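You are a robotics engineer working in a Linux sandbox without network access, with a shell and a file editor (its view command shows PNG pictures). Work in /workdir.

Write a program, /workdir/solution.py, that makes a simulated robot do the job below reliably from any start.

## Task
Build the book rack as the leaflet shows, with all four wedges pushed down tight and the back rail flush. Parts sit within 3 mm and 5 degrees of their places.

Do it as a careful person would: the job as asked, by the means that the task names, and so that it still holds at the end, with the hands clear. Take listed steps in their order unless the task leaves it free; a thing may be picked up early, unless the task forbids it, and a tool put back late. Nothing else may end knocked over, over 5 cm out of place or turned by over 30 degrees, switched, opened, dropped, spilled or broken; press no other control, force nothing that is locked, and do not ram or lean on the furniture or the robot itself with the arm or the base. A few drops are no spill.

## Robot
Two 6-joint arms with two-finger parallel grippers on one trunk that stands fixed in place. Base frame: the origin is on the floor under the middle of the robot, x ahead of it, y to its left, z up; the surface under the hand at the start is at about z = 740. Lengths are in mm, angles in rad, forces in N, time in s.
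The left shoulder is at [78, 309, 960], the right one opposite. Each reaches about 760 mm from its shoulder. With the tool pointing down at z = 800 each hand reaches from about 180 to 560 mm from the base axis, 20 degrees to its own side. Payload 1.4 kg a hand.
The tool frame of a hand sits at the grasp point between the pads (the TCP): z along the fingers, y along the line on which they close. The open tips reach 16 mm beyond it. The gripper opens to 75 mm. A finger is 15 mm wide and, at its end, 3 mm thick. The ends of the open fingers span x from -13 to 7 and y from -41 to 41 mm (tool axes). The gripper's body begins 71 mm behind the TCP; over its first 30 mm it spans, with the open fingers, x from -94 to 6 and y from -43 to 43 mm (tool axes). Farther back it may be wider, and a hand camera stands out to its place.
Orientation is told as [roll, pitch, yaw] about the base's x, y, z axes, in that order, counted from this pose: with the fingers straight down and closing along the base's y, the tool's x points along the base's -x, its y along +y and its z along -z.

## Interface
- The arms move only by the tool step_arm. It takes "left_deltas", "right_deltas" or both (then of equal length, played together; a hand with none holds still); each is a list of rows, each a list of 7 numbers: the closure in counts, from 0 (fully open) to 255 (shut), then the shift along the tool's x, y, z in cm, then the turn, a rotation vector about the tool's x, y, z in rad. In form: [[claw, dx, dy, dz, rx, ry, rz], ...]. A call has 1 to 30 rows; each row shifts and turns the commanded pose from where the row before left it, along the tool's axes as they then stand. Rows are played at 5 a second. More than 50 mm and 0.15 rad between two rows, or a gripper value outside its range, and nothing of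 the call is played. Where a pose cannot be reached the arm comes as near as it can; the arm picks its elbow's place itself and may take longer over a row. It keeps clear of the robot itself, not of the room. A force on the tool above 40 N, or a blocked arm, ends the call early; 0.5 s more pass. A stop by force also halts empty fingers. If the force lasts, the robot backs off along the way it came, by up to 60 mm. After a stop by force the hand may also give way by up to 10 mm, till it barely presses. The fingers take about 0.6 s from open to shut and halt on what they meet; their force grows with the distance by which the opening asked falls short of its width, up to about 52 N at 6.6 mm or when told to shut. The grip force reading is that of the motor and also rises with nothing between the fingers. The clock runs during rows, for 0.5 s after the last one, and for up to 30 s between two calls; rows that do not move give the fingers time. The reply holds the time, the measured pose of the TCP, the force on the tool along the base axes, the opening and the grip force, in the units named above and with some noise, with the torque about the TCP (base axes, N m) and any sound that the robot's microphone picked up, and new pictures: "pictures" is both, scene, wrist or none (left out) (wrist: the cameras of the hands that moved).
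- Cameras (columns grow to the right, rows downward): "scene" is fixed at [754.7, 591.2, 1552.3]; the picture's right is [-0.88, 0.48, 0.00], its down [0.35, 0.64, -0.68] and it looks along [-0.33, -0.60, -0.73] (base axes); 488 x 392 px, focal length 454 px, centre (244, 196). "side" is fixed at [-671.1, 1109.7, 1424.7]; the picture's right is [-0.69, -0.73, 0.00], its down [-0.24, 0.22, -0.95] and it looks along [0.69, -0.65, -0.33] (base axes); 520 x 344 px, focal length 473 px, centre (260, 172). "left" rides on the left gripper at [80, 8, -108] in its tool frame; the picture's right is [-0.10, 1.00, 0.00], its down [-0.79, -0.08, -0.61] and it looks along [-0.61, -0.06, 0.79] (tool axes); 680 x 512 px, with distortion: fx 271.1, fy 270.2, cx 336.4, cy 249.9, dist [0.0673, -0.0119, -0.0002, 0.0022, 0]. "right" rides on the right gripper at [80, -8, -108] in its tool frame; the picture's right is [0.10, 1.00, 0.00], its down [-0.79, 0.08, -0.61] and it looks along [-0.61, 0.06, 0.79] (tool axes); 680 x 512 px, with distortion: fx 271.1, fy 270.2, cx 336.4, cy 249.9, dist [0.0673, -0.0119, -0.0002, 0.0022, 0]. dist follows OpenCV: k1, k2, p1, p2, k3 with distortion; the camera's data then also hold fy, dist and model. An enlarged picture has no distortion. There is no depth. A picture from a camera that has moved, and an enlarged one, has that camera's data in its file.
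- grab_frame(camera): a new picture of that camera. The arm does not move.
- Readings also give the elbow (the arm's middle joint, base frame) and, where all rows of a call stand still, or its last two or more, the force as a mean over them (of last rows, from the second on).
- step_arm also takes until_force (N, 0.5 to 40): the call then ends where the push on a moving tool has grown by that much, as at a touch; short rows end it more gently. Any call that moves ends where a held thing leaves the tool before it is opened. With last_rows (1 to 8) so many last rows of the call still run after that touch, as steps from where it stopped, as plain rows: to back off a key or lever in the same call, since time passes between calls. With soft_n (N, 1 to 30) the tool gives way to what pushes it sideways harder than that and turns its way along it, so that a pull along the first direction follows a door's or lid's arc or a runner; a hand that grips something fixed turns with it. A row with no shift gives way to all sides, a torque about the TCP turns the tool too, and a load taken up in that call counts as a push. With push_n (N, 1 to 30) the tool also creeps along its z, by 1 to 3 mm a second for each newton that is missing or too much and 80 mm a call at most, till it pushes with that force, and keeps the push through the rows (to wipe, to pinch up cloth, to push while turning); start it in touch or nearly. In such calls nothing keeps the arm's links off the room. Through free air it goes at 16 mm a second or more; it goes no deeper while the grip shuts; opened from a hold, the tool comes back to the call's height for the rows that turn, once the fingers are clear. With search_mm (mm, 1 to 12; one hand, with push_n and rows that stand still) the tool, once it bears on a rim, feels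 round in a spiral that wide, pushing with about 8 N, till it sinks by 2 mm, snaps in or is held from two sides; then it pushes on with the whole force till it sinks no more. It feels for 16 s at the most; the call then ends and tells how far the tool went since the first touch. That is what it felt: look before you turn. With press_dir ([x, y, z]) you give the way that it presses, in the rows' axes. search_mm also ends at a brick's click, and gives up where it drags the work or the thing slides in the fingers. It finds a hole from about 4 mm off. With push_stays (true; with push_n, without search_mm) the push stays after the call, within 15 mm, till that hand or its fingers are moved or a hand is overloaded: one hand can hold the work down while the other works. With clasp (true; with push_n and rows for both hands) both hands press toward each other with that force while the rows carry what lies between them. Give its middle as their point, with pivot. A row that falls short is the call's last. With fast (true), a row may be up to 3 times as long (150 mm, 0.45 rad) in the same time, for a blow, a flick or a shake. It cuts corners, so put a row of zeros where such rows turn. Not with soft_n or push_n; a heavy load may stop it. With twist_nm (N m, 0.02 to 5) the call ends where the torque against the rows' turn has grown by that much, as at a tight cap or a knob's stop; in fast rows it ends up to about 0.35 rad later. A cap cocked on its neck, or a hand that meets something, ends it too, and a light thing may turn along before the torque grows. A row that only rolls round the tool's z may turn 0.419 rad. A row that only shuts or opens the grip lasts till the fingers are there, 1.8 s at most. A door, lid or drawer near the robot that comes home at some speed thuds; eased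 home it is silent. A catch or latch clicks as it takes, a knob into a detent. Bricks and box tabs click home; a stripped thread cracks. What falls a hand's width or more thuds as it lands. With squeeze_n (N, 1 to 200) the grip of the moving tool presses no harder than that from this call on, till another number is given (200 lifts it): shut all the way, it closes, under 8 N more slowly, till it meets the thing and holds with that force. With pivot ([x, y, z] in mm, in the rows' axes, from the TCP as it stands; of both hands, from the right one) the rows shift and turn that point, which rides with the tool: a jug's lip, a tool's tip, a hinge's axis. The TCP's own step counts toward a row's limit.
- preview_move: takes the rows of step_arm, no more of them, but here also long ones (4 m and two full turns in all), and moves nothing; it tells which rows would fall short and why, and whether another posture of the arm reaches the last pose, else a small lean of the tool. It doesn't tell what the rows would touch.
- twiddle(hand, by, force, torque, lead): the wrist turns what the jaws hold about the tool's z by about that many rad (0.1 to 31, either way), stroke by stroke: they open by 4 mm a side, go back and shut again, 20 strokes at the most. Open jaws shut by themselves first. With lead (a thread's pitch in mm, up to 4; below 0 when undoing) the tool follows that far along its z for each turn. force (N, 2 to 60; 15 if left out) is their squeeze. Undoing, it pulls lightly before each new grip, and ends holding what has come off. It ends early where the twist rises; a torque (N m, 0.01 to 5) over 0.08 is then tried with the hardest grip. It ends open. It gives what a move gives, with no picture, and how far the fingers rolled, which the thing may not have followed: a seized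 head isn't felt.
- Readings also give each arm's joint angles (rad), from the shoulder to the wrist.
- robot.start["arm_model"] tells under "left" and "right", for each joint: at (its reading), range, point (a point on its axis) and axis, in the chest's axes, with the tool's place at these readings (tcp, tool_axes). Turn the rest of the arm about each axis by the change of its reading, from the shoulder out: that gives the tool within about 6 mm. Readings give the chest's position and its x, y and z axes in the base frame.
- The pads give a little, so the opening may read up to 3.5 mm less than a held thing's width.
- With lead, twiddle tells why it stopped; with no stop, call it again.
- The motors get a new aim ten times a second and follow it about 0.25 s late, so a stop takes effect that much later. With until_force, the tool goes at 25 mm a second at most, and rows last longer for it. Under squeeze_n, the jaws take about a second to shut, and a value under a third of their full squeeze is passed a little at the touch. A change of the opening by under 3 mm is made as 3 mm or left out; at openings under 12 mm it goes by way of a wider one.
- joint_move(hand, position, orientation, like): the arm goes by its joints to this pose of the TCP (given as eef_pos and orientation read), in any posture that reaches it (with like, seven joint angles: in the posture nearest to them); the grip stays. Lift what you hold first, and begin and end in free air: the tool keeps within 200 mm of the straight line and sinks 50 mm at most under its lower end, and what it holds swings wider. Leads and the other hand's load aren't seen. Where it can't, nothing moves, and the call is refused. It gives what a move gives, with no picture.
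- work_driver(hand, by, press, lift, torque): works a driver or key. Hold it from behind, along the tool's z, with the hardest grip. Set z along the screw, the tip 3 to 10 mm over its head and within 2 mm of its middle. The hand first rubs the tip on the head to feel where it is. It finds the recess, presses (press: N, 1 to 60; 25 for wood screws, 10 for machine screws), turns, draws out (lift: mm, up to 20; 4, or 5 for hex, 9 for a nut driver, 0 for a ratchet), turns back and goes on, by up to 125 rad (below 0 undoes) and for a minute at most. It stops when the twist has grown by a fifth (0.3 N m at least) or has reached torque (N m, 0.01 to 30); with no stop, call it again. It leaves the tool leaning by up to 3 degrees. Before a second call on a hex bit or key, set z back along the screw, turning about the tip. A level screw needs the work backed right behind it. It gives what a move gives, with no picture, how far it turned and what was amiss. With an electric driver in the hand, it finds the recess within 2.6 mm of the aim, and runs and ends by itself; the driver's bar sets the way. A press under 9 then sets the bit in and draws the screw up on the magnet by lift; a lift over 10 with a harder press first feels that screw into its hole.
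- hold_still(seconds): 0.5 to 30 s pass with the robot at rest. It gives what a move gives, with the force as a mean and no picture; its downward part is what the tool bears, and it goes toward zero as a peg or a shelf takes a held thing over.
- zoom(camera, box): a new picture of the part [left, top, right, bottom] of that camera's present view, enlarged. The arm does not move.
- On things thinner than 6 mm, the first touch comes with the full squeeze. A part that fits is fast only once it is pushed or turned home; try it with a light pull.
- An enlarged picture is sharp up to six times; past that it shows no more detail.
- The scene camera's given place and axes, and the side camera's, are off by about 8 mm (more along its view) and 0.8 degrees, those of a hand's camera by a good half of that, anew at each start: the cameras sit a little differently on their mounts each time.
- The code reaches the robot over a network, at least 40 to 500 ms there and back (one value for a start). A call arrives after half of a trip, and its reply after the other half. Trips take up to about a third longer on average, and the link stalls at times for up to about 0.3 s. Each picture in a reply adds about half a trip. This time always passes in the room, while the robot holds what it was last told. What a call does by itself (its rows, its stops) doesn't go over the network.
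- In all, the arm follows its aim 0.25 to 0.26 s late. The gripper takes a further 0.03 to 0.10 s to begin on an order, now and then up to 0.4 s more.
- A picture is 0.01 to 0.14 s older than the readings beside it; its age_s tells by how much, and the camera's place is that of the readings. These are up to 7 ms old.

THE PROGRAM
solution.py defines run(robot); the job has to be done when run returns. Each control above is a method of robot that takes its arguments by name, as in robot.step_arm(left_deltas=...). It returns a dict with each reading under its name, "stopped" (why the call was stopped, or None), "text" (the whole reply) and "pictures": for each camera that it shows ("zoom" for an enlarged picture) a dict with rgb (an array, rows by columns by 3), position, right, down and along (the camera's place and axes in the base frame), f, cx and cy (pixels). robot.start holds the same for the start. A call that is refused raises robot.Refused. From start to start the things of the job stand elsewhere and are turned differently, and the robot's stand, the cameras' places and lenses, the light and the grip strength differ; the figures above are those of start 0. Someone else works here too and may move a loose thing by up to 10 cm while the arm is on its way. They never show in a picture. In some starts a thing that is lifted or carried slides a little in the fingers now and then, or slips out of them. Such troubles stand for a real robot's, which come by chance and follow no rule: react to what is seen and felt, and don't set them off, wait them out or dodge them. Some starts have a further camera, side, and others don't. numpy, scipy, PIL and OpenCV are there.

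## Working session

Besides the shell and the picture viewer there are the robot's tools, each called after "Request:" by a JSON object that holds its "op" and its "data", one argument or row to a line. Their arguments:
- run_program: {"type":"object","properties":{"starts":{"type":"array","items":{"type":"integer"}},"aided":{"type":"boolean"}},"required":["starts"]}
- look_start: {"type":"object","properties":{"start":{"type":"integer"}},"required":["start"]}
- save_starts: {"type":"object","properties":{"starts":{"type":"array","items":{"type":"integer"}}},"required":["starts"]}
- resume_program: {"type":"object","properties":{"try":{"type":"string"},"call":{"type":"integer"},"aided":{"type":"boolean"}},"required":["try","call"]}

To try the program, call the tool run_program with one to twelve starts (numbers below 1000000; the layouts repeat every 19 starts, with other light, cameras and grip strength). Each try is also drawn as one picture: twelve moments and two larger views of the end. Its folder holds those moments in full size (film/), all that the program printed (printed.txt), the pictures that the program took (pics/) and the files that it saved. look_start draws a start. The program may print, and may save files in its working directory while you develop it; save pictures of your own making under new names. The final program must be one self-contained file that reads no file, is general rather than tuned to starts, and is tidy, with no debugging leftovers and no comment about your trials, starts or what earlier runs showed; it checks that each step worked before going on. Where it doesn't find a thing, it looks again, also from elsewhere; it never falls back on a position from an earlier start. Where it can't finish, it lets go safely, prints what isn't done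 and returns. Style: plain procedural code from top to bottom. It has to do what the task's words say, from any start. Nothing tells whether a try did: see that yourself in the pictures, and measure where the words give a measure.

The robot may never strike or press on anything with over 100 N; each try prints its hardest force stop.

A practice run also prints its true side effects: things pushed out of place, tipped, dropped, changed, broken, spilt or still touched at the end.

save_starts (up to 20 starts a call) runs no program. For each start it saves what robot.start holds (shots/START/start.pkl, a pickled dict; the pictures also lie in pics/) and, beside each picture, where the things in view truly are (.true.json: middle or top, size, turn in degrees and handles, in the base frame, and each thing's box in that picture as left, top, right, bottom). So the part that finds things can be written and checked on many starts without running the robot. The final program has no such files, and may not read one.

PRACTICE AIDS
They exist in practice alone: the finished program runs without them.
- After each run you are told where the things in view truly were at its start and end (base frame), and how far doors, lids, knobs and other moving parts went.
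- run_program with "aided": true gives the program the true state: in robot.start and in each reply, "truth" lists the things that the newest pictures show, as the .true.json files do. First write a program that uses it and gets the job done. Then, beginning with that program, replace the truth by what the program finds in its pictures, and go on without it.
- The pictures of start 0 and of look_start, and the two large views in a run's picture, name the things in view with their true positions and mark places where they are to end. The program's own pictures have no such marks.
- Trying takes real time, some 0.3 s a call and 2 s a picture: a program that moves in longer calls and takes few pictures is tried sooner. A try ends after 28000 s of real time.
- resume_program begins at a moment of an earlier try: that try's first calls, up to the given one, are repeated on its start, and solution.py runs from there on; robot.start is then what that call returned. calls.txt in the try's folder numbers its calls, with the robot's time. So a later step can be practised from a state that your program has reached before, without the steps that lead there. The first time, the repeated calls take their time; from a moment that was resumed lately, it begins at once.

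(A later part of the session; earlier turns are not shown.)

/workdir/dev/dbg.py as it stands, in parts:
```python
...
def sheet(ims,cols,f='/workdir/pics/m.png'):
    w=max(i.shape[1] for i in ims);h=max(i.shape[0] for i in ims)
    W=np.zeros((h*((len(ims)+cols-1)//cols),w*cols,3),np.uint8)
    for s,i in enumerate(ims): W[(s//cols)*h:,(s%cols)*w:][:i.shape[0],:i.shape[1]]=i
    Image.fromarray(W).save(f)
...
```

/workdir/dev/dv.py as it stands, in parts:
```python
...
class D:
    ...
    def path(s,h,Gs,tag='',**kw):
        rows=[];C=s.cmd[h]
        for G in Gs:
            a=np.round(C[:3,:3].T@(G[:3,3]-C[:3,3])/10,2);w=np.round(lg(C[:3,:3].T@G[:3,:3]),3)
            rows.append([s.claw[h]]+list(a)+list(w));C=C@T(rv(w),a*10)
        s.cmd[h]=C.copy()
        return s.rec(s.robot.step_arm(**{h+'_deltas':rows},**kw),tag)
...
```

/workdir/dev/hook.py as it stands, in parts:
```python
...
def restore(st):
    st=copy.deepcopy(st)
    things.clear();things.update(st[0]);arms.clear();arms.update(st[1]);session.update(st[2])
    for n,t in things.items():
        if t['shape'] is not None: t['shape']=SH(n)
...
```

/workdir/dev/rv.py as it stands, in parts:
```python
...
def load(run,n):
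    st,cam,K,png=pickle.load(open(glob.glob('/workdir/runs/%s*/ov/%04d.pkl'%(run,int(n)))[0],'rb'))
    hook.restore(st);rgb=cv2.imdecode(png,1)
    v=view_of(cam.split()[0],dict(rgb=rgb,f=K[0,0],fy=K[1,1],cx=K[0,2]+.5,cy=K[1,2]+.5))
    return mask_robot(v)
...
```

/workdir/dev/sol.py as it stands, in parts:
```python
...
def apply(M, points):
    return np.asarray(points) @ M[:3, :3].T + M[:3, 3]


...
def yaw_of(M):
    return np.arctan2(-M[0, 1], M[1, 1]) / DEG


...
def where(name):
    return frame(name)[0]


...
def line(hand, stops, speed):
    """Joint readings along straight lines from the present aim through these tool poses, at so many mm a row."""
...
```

```bash
cd /workdir; grep -v ' settle ' runs/033_start137/dev.txt | head -60 | cut -c1-260; echo; grep -v ' settle ' runs/033_start140/dev.txt | head -50 | cut -c1-260; ls runs/033_start137; ls runs/033_start137/film
```

```text
4 11 see scene camera 
4 11 see scene camera shelf:150/2/0.84/1
5 11 see scene camera shelf:154/0/0.86/0
5 11 see scene camera stands:299/4/0.94/5
6 11 see scene camera shelf:186/0/0.84/1 shelf:186/3/0.84/1 stands:119/0/0.95/0 leftB:86/1/0.96/1 rightB:68/0/0.96/2 divider:26/0/0.98/1 w2:11/0/0.91/0 w3:11/1/0.91/0 w1:10/0/1.00/0 w4:12/1/1.00/0
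6 11 see scene camera rail:75/2/0.94/0
9 22 see left camera shelf:273/32/0.90/1 rail:121/0/1.00/1 rightB:59/0/0.84/1 stands:34/0/0.99/0
11 26 see left camera shelf:162/3/0.87/4 stands:155/1/0.99/6 leftB:62/0/0.80/2 rightB:38/0/0.87/1 rail:49/0/0.98/1 divider:13/0/0.59/0 w3:38/1/0.94/1 w2:35/0/0.93/1 w1:34/0/0.96/0 w4:38/1/0.97/1
13 31 see left camera shelf:288/5/0.94/3 rail:153/0/0.99/2 rightB:74/0/0.89/1 stands:32/0/0.93/0
17 43 see right camera shelf:267/29/0.91/1 stands:174/0/0.99/4 rightB:112/1/0.94/3 divider:80/1/0.87/6 rail:87/0/0.88/1 leftB:49/0/0.98/3 w1:22/0/0.91/2 w2:20/0/0.94/1 w3:18/0/0.96/1 w4:18/0/0.92/1
19 47 see right camera shelf:234/4/0.93/4 stands:151/0/0.99/2 leftB:93/0/0.75/3 rightB:57/0/0.93/2 rail:49/0/1.00/1 divider:35/0/1.00/1
21 51 see right camera shelf:270/4/0.95/4 rail:108/0/0.95/1 stands:73/0/1.00/3 leftB:44/0/0.62/1 w1:15/0/0.94/1
22 55 CHECKPOINT find the kit real 108
22 55 grip rail 2.09 right 0
25 62 see right camera shelf:488/5/0.99/7 rail:135/1/1.00/1 stands:74/0/0.73/1 leftB:30/0/0.67/4 w1:26/0/0.93/5 w2:20/0/0.80/2 w3:20/0/0.83/0 w4:13/0/0.95/0
29 72 see right camera shelf:412/3/0.94/2 rail:106/1/1.00/0 stands:27/0/0.68/0 leftB:34/0/0.75/4 w1:27/0/0.91/1 w2:22/0/0.81/0 w3:13/0/0.97/0
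30 75 grasp error [-0.3   0.42 -0.22 -0.2   0.07  0.06]
31 76 closed 11.5 [-0.76  0.26 -0.17 -0.09 -0.01  0.08]
34 79 see right camera shelf:485/3/0.94/2 rail:88/19/0.67/4 rail:88/51/0.67/3 rail:88/128/0.67/2 rail:88/188/0.67/1 stands:27/0/0.29/1 leftB:11/0/0.77/2 w1:27/0/0.92/5 w2:22/0/0.83/0 w3:19/0/0.79/0 w4:19/0/0.70/0
35 86 STOPPED step_arm stopped in row 9 (right hand): the held thing left the tool; the commanded pose is now the measured one
35 86 TROUBLE the right hand was stopped: stopped in row 9 (right hand): the held thing left the tool; the commanded pose is now the measured one
35 86 CHECKPOINT trouble real 177
43 102 see right camera shelf:322/3/0.86/1 stands:154/0/0.94/5 rightB:102/0/0.72/0 rail:77/4/0.16/19 rail:77/4/0.22/20 rail:77/10/0.07/0 leftB:80/0/0.89/0 w1:27/0/0.95/2 w2:22/0/0.98/1 w3:21/0/0.95/1 w4:14/0/1.00/1
46 111 see right camera shelf:176/4/0.75/0 shelf:176/9/0.75/0 shelf:176/32/0.75/0 rail:154/7/0.08/23 rail:154/8/0.00/0 rail:154/18/0.15/11 leftB:122/0/0.93/3 stands:70/0/0.93/1
49 121 see right camera shelf:193/4/0.68/0 shelf:193/6/0.68/0 shelf:193/20/0.68/0 rail:139/9/0.05/23 rail:139/10/0.06/23 rail:139/23/0.05/6 stands:113/0/0.92/1 leftB:55/0/0.84/0 w1:31/0/0.96/3 w2:26/0/1.00/2 w3:24/0/0.93/1 w4:19/0/0.92/1
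53 136 see left camera shelf:252/6/0.73/1 shelf:252/9/0.73/1 shelf:252/30/0.73/1 rail:159/8/0.02/1 rail:159/9/0.13/31 rail:159/20/0.20/15 rightB:114/0/0.92/3 stands:61/0/1.00/0 divider:14/0/1.00/0
56 146 see scene camera shelf:321/0/0.79/3 shelf:321/5/0.79/1 stands:77/0/0.85/0 rightB:54/0/0.94/0 w1:19/0/1.00/0 w2:13/0/0.95/0 leftB:11/0/0.97/0
56 146 see scene camera rail:118/4/0.22/0 rail:108/4/0.19/0 rail:89/4/0.30/0 rail:81/4/0.13/0
58 151 see right camera shelf:252/3/0.69/1 shelf:252/5/0.69/1 shelf:252/18/0.69/1 stands:156/0/0.95/1 leftB:85/0/0.91/1 rightB:72/0/0.83/2 w1:18/0/0.95/1 w2:15/0/1.00/1 w3:13/0/1.00/0 w4:13/0/1.00/0
58 151 see right camera rail:81/3/0.25/0 rail:53/3/0.60/0
60 156 see right camera shelf:138/3/0.84/0 shelf:138/6/0.84/0 stands:52/0/0.81/1 leftB:17/0/0.75/0 w1:14/0/1.00/0
60 156 see right camera rail:96/4/0.36/0 rail:83/4/0.32/0 rail:71/3/0.14/0 rail:43/3/0.20/0
62 164 see right camera shelf:341/3/0.87/2 stands:152/0/1.00/3 leftB:131/0/0.86/1 rightB:122/0/0.92/1 divider:49/0/0.99/1
62 164 see right camera rail:50/2/0.77/0
64 170 TROUBLE no hand can reach the rail
64 170 CHECKPOINT trouble real 311
70 179 see right camera shelf:324/3/0.87/0 stands:155/0/0.95/3 rightB:116/0/0.72/0 leftB:85/0/0.90/0 w1:27/0/0.95/1 w2:23/0/0.96/0 w3:21/0/0.95/0 w4:14/0/1.00/0
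73 186 see right camera shelf:273/4/0.75/1 shelf:273/6/0.75/1 shelf:273/22/0.74/1 stands:165/0/1.00/5 rail:58/0/0.02/0 rail:58/4/0.74/4 MOVED:0/0/0.00/0 rail:58/16/0.69/1 leftB:107/0/0.91/0 w1:18/0/0.90/0
74 192 TROUBLE no hand can reach the rail
74 192 CHECKPOINT trouble real 333
80 200 see right camera shelf:326/3/0.85/0 stands:156/0/0.96/2 rightB:116/0/0.73/0 rail:29/0/0.00/0 rail:29/3/0.97/1 MOVED:0/0/0.00/0 leftB:84/0/0.94/0 w1:27/0/0.95/1 w2:23/0/0.99/0 w3:15/0/0.97/0 w4:14/0/1.00/0
83 208 see right camera shelf:263/4/0.75/0 shelf:263/6/0.76/0 stands:159/0/0.98/4 rail:60/1/0.29/4 rail:60/4/0.72/1 MOVED:0/0/0.00/0 rail:60/16/0.72/0 leftB:110/0/0.94/1 w1:10/0/1.00/0
84 213 TROUBLE no hand can reach the rail
84 213 CHECKPOINT trouble real 357

3 10 see scene camera 
3 10 see scene camera shelf:112/1/0.83/2
4 10 see scene camera shelf:113/0/0.86/1
4 10 see scene camera stands:164/3/0.87/1
5 10 see scene camera shelf:182/0/0.81/3 shelf:182/2/0.80/1 stands:109/0/0.91/2 leftB:66/1/0.95/0 rightB:63/0/0.96/1 divider:33/0/0.91/0
5 10 see scene camera rail:25/2/1.00/0
7 20 see left camera shelf:252/31/0.91/2 stands:141/0/0.99/7 leftB:112/1/0.97/4 rightB:102/0/0.92/6 divider:43/0/0.99/4 rail:30/1/0.89/5
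9 24 see left camera shelf:256/3/0.95/4 stands:120/0/0.86/7 leftB:84/0/0.87/1 w1:44/2/0.96/1 w4:45/2/0.99/1 w2:38/2/0.97/1 w3:41/2/0.98/1
11 27 see left camera shelf:335/4/0.91/2 stands:70/0/0.89/3 rail:94/0/0.97/3 rightB:55/0/0.82/3 leftB:80/0/0.87/1 divider:12/0/1.00/0
13 34 CHECKPOINT find the kit real 68
13 34 grip rail 0.4 right 0
16 43 see right camera shelf:193/36/0.88/5 rail:146/3/1.00/16 leftB:83/0/0.59/13 stands:13/0/0.81/0
19 50 see right camera shelf:179/4/0.89/1 rail:191/2/0.97/4 leftB:74/0/0.53/8
20 53 grasp error [ 0.19  1.58 -0.23 -0.12  0.24 -0.16]
21 54 closed 11.6 [ 0.11  1.14 -0.3  -0.13  0.13 -0.16]
24 58 see right camera shelf:180/4/0.87/2 rail:156/4/0.95/0 leftB:79/0/0.69/12 stands:23/0/0.94/1
27 71 see right camera rail:154/1/0.93/1 rightB:121/8/0.74/5 stands:99/1/1.00/19 divider:56/1/0.88/1 shelf:35/1/0.81/11 shelf:35/3/0.81/6
28 74 STOPPED step_arm stopped in row 7 (right hand): the held thing left the tool; the commanded pose is now the measured one
28 74 TROUBLE the right hand was stopped: stopped in row 7 (right hand): the held thing left the tool; the commanded pose is now the measured one
28 74 CHECKPOINT trouble real 167
36 92 see left camera shelf:355/4/0.93/2 leftB:129/0/0.92/6 stands:125/0/0.99/1 rightB:105/0/0.96/5
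39 103 see right camera shelf:108/2/0.93/2 rightB:126/1/0.79/1 rail:142/9/0.04/31 rail:142/10/0.05/32 rail:142/24/0.00/0 stands:85/0/0.94/3 leftB:24/0/0.42/0 divider:29/0/0.94/2
43 118 see left camera shelf:232/4/1.00/9 rail:131/9/0.04/35 rail:131/10/0.07/42 rail:131/24/0.03/32 rightB:41/0/0.94/1 stands:42/0/1.00/1 divider:41/0/0.94/3
48 136 see left camera rightB:78/3/0.92/1 rail:82/9/0.06/33 rail:82/10/0.05/29 rail:82/24/0.00/0 stands:69/0/0.94/2 shelf:56/1/1.00/12
51 145 see scene camera rightB:118/0/0.98/1 stands:86/0/1.00/1 divider:59/0/0.97/1
51 145 see scene camera rail:132/3/0.99/1
53 149 CHECKPOINT clear the rail away real 265
53 149 shelf off 239.98 18.99
53 149 grip shelf 0.24 left 0
57 163 see left camera shelf:239/4/0.94/1 stands:238/0/0.98/6 w2:59/1/0.96/2 w1:46/1/0.94/2 leftB:29/1/1.00/0 w3:28/2/1.00/1
60 169 see left camera shelf:235/3/0.95/4 stands:279/1/0.99/5 w1:61/0/0.95/0 w2:51/0/0.95/0 leftB:19/0/1.00/0
61 173 grasp error [ 0.14 -0.69 -0.54  0.13 -0.17 -0.12]
62 174 closed 27.7 [ 0.03 -0.63 -0.41  0.07 -0.17 -0.12]
66 184 dragged [ 0.77 -0.61  0.4  -0.31 -0.24 -0.01]
70 189 see left camera shelf:238/13/0.97/1 rightB:42/2/0.92/2 stands:51/2/0.99/3 w1:14/1/1.00/0
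72 199 shelf off 1.08 0.31
72 199 CHECKPOINT set the shelf in place real 315
72 199 shelf off 3.59 0.48
72 199 grip left board 0.22 left 0
75 207 see left camera leftB:101/5/0.99/0 stands:74/0/1.00/1
77 210 see left camera leftB:125/4/0.91/1 stands:81/0/1.00/1
78 213 grasp error [-0.22 -0.51 -0.43 -0.03  0.29  0.  ]
79 215 closed 14.5 [-0.22 -0.51 -0.43 -0.03  0.29  0.  ]
85 232 see left camera shelf:488/8/0.94/3 leftB:169/8/0.92/0 stands:162/1/0.98/6 rightB:63/0/0.97/1 w1:73/0/0.89/0
86 232 see right camera shelf:266/10/0.99/2 leftB:257/2/0.74/7 leftB:257/9/0.71/4 leftB:257/35/0.71/4 leftB:257/34/0.72/4 stands:109/1/0.96/2
89 240 see left camera shelf:412/6/0.93/2 leftB:184/0/0.95/1 stands:227/0/0.98/3 rightB:78/0/0.99/2 w1:77/0/0.96/0
90 240 see right camera shelf:266/3/0.98/1 leftB:207/0/0.85/8 stands:67/0/1.00/0 w4:12/0/0.88/1
90 240 hover [ -0.78 167.45   3.68   0.21   0.38  -0.29]
93 246 see left camera shelf:399/15/0.95/2 leftB:182/0/0.97/1 stands:189/2/0.98/1 rightB:83/0/0.99/2 w1:65/0/0.97/0
94 246 see right camera shelf:226/3/0.95/1 leftB:186/0/0.82/6 leftB:186/9/0.77/4 stands:64/0/0.98/2 w2:13/0/0.96/0 w3:12/0/0.88/0 w4:14/0/0.83/0
calls.txt
ck
dev.txt
film
film.png
log.pkl
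ov
pics
printed.txt
solution.py
00_0s.png
01_13s.png
02_39s.png
03_55s.png
04_69s.png
05_86s.png
06_106s.png
07_127s.png
08_144s.png
09_166s.png
10_197s.png
11_219s.png
```

View /workdir/runs/033_start137/film.png

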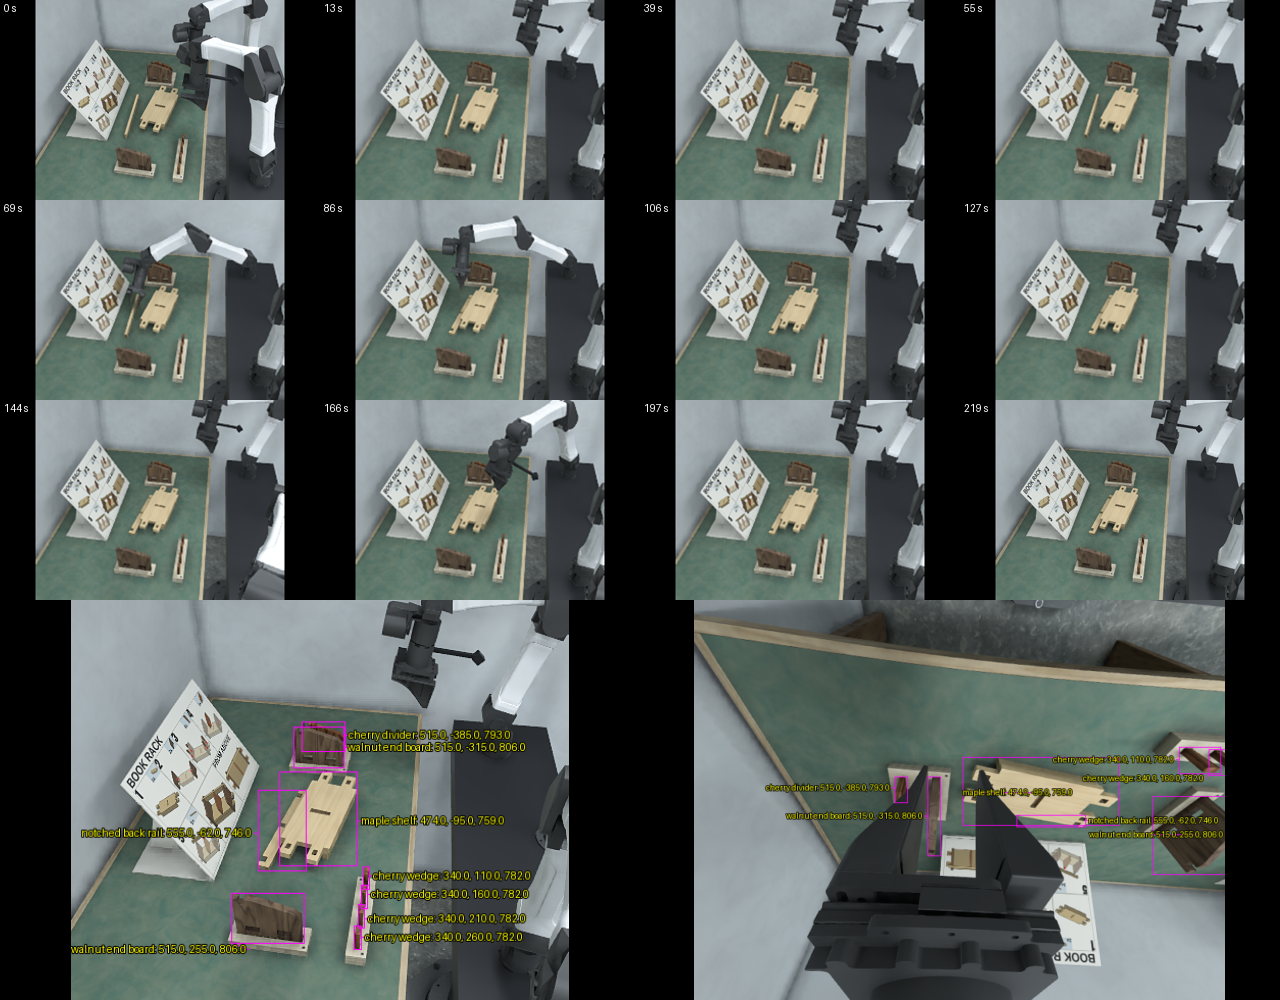

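```bash
cd /workdir; python3 dev/mont.py 2 runs/033_start137/ov/0034.jpg runs/033_start137/ov/0056.jpg runs/033_start137/ov/0062.jpg runs/033_start138/ov/0013.jpg 2>&1 | tail -1; grep -v ' settle ' runs/033_start138/dev.txt | head -24 | cut -c1-220; cat dev/dbg.py dev/rv.py dev/mont.py
```

```text
3 10 see scene camera 
3 10 see scene camera shelf:141/2/0.62/2 shelf:139/2/0.28/3 shelf:142/2/0.24/3 shelf:148/2/0.63/2
5 17 see left camera 
5 17 see left camera shelf:240/3/0.93/0
6 17 see scene camera shelf:127/10/0.55/3 shelf:127/10/0.58/2 shelf:127/12/0.57/2
6 17 see scene camera stands:255/4/0.96/3
7 17 see scene camera shelf:176/0/0.68/6 shelf:176/3/0.68/0 shelf:176/11/0.68/0 stands:140/0/0.89/0 leftB:75/1/0.97/1 rightB:68/0/0.96/2 divider:28/0/0.90/1 w2:11/0/1.00/2 w3:11/0/1.00/1 w1:10/0/1.00/0 w4:11/1/1.00/0
7 17 see scene camera rail:30/2/0.39/0 rail:32/2/0.75/0
9 23 see left camera shelf:262/3/0.92/1 stands:154/0/0.89/6 leftB:99/0/0.93/4 rightB:49/0/0.99/2 divider:30/0/0.89/4 rail:36/2/0.65/28 rail:36/8/0.70/5 rail:36/30/0.71/5 w1:25/1/0.97/1 w2:26/1/0.97/6
11 27 see left camera shelf:240/3/0.96/1 stands:212/0/0.99/4 rightB:72/0/0.87/2 leftB:26/0/0.73/1 divider:15/0/0.92/2 w3:39/1/0.95/4 w2:37/0/0.94/1 w1:35/0/0.95/1 w4:40/1/0.91/1
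13 30 see left camera shelf:351/4/0.93/3 stands:134/0/1.00/3 rail:151/1/0.07/2 rail:151/6/0.33/10 rail:151/23/0.36/3 leftB:79/0/0.92/1 rightB:32/0/0.90/1 w1:26/0/0.96/1 w2:27/0/0.97/1
16 42 see right camera shelf:280/36/0.84/4 shelf:280/36/0.80/3 stands:77/0/0.85/3 leftB:42/0/0.82/2 rail:60/0/0.44/26 rail:60/5/0.93/2 MOVED:0/0/0.00/0 w1:22/0/0.89/2 w2:19/0/0.95/1 w3:16/0/0.96/1 w4:10/0/1.00/2
18 47 see right camera shelf:127/4/0.89/5 stands:137/1/0.99/11 rightB:63/0/0.99/1 leftB:78/0/0.75/1 divider:50/1/0.97/4 w1:16/0/0.96/2
20 52 see right camera shelf:240/5/0.95/3 rail:161/1/0.35/0 rail:161/4/0.35/0 rail:161/17/0.35/0 stands:60/0/0.95/2 leftB:72/0/0.82/2 w1:23/0/0.94/2 w2:18/0/0.96/2
21 58 CHECKPOINT find the kit real 119
21 58 grip rail 0.41 right 0
24 66 see right camera shelf:190/6/0.98/5 stands:92/1/1.00/7 rail:162/1/0.63/11 rail:162/8/0.60/0 rail:162/30/0.59/0 leftB:107/0/1.00/1 w1:41/0/0.99/1 w2:25/0/1.00/1
24 66 TROUBLE the rail is not where it was
24 66 CHECKPOINT trouble real 136
31 85 see left camera shelf:347/4/0.92/0 leftB:139/0/0.95/3 stands:115/0/0.97/1 rightB:66/0/0.95/1 divider:28/0/0.93/1 w1:12/0/1.00/1
34 98 see left camera shelf:210/4/0.91/1 stands:133/0/1.00/2 rail:129/0/0.05/0 rail:129/5/0.56/21 rail:129/20/0.50/6 rightB:34/0/0.84/0 w2:37/0/0.96/1 divider:15/0/0.81/0 w1:27/0/0.98/0 w3:26/0/0.98/0
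37 110 see right camera shelf:263/4/0.92/1 rail:137/0/0.06/2 rail:137/6/0.58/25 rail:137/22/0.58/3 MOVED:0/0/0.00/0 stands:59/0/0.93/2 w2:12/0/0.91/1 w3:19/0/0.98/2 w4:17/0/0.94/1
40 121 see right camera shelf:266/4/0.85/2 shelf:266/8/0.87/2 stands:67/0/1.00/0 leftB:92/0/0.90/1 rail:82/1/0.00/0 rail:82/6/0.00/0 rail:82/24/0.88/2 MOVED:0/0/0.00/0 w1:22/0/0.83/0 w2:19/0/0.83/0
41 127 grip rail 0.41 right 0
import sol,numpy as np,cv2
from sol import *
from PIL import Image
np.set_printoptions(precision=2,suppress=True,linewidth=200)
def overlay(v,scale=1,gamma=.75):
    im=cv2.resize((255*(v['rgb']/255)**gamma).astype(np.uint8),None,fx=scale,fy=scale,interpolation=cv2.INTER_CUBIC)
    near=np.maximum(v['robot'],cv2.erode(nearness(v,[(things[n]['shape'],where(n)) for n in parts()]),None))
    for n in parts():
        M=relative(n,v['camera'])[0];m=visible_marks(v,things[n]['shape'],M,near)
        for u in (project(v,apply(M,m['point']))+.5)*scale-.5: cv2.circle(im,tuple(np.round(u*16).astype(int)),14,(255,0,255),-1,cv2.LINE_AA,4)
    return im
def sheet(ims,cols,f='/workdir/pics/m.png'):
    w=max(i.shape[1] for i in ims);h=max(i.shape[0] for i in ims)
    W=np.zeros((h*((len(ims)+cols-1)//cols),w*cols,3),np.uint8)
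    for s,i in enumerate(ims): W[(s//cols)*h:,(s%cols)*w:][:i.shape[0],:i.shape[1]]=i
    Image.fromarray(W).save(f)
def v6(M): return np.r_[M[:3,3],rotvec(M)/DEG]
def lg(v): return ' '.join('%s:%d/%.0f/%.2f/%d'%(l[0].replace(' ','').replace('board','B').replace('wedge','w'),*l[1:4],l[5]) for l in v['log'])
class Fake: pass
"""re-match a saved view: rv.py run call [x0 y0 x1 y1 scale]"""
import sys,pickle;sys.path.insert(0,'/workdir/dev')
import sol,dbg,hook,glob
from sol import *
def load(run,n):
    st,cam,K,png=pickle.load(open(glob.glob('/workdir/runs/%s*/ov/%04d.pkl'%(run,int(n)))[0],'rb'))
    hook.restore(st);rgb=cv2.imdecode(png,1)
    v=view_of(cam.split()[0],dict(rgb=rgb,f=K[0,0],fy=K[1,1],cx=K[0,2]+.5,cy=K[1,2]+.5))
    return mask_robot(v)
if __name__=='__main__':
    ims=[]
    for a in sys.argv[2:]:
        a=[int(x) for x in a.split(',')]
        v=load(sys.argv[1],a[0]);match_all(v);print(dbg.lg(v))
        if len(a)>1:
            s=a[5];ims.append(dbg.overlay(v,s)[a[2]*s:a[4]*s,a[1]*s:a[3]*s])
        else: ims.append(dbg.overlay(v))
    dbg.sheet(ims,min(2,len(ims)))
import sys
from PIL import Image
cols=int(sys.argv[1]);fs=sys.argv[2:]
ims=[Image.open(f).convert('RGB') for f in fs]
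w=max(i.size[0] for i in ims);h=max(i.size[1] for i in ims)
W=Image.new('RGB',(w*cols,h*((len(ims)+cols-1)//cols)))
for s,i in enumerate(ims): W.paste(i,((s%cols)*w,(s//cols)*h))
W.save('/workdir/pics/m.png')
```

View /workdir/pics/m.png

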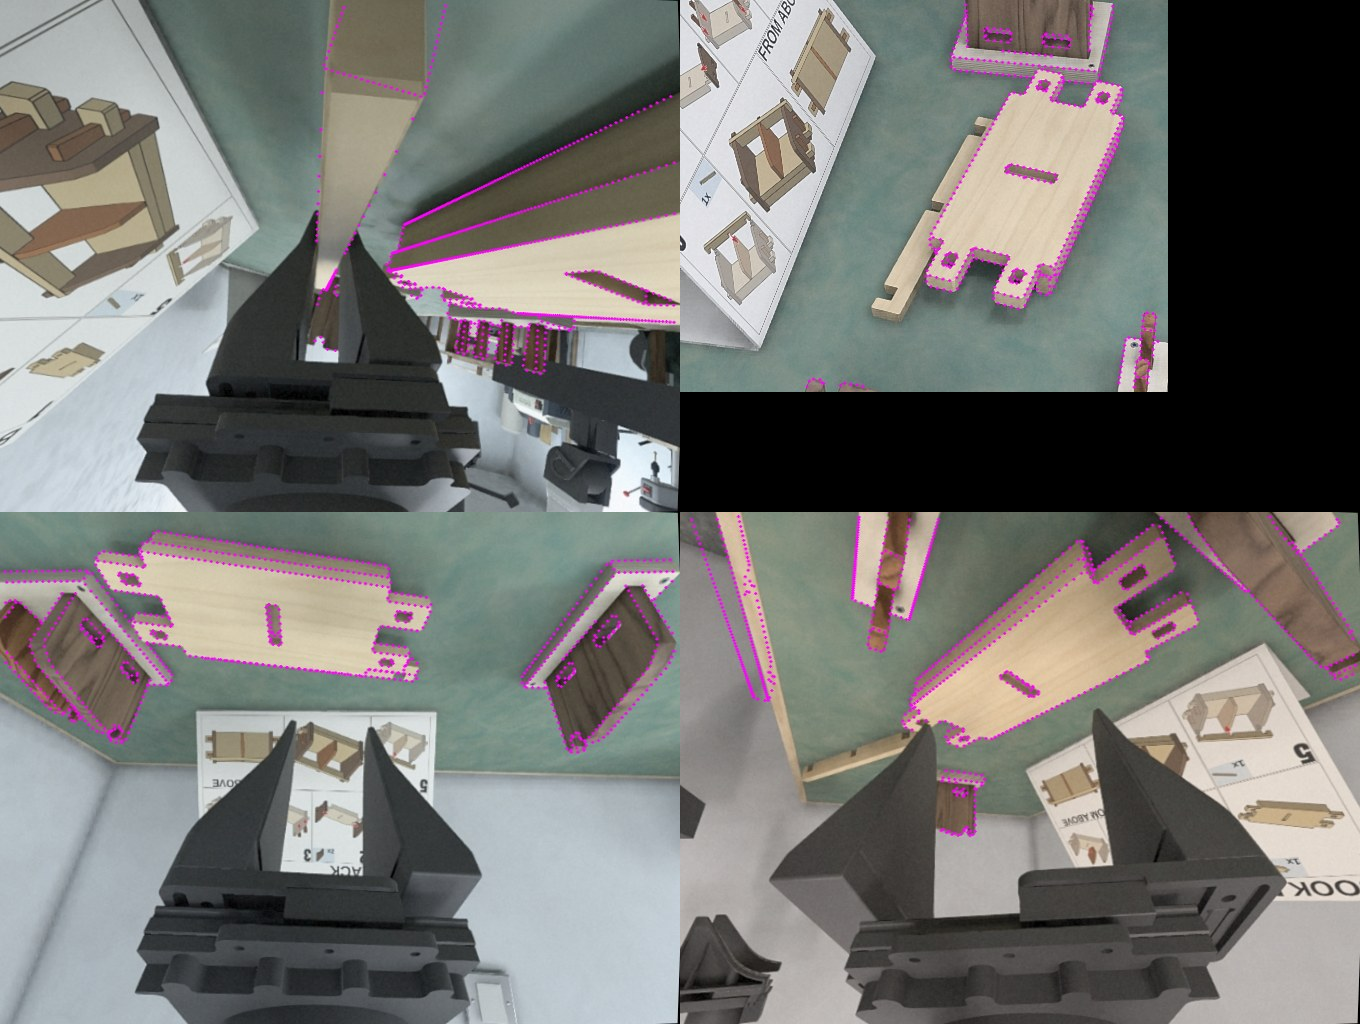

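```bash
cd /workdir; cat > /tmp/rim.py <<'E'
import sys,glob,pickle;sys.path.insert(0,'/workdir/dev')
import sol,dbg,hook,rv
from sol import *
ims=[]
for run in sorted(glob.glob('runs/033_*'))[:12]:
    cks=sorted(glob.glob(run+'/ck/*.pkl'));hook.restore(pickle.load(open(cks[0],'rb')))
    S=where('stands');print(run,S[:2,3].round(),round(yaw_of(S),1),'rail',(inv(S)@where('rail'))[:2,3].round(),round(yaw_of(where('rail'))),'shelf',(inv(S)@where('shelf'))[:2,3].round())
    ck=pickle.load(open(cks[0],'rb'))
    f=sorted(glob.glob(run+'/ov/*.pkl'))[0]
    st,cam,K,png=pickle.load(open(f,'rb'));rgb=cv2.imdecode(png,1)
    # ortho view in stands frame
    X,Y=np.meshgrid(np.arange(-360,300,2.),np.arange(-900,300,2.))
    P=apply(inv(where(cam))@S,np.c_[X.ravel(),Y.ravel(),0*X.ravel()]);U=(P[:,:2]/P[:,2:]*np.diag(K)[:2]+K[:2,2]).reshape(*X.shape,2).astype(np.float32)
    im=cv2.remap(rgb,U,None,cv2.INTER_LINEAR)
    for x in(-300,-250): cv2.line(im,((x+360)//2,0),((x+360)//2,600),(255,0,255),1)
    for y in(-850,): cv2.line(im,(0,(y+900)//2),(330,(y+900)//2),(255,0,255),1)
    ims.append(im)
dbg.sheet(ims,6)
E
python3 /tmp/rim.py
```

```text
runs/033_start130 [508. 256.] -0.2 rail [-200. -318.] 16 shelf [  29. -316.]
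runs/033_start131 [558. 300.] 0.3 rail [-211. -395.] -7 shelf [   4. -226.]
runs/033_start132 [509. 389.] -0.4 rail [-170. -416.] 23 shelf [  33. -254.]
runs/033_start133 [558. 254.] -0.1 rail [-188. -568.] -18 shelf [  12. -295.]
runs/033_start134 [571. 361.] -0.8 rail [-167. -415.] 0 shelf [ -12. -297.]
runs/033_start135 [564. 293.] -0.5 rail [-153. -546.] -14 shelf [  -5. -249.]
runs/033_start136 [551. 415.] -0.0 rail [-187. -455.] -17 shelf [ -44. -322.]
runs/033_start137 [517. 256.] 0.1 rail [  85. -294.] 2 shelf [ -41. -350.]
runs/033_start138 [568. 300.] -0.2 rail [-267. -205.] 0 shelf [ -40. -190.]
runs/033_start139 [560. 301.] -0.3 rail [-171. -561.] 30 shelf [  -7. -245.]
runs/033_start140 [501. 465.] -0.3 rail [-176. -486.] 20 shelf [  18. -222.]
runs/033_start141 [564. 261.] -0.7 rail [-212. -358.] -25 shelf [ -27. -305.]
```

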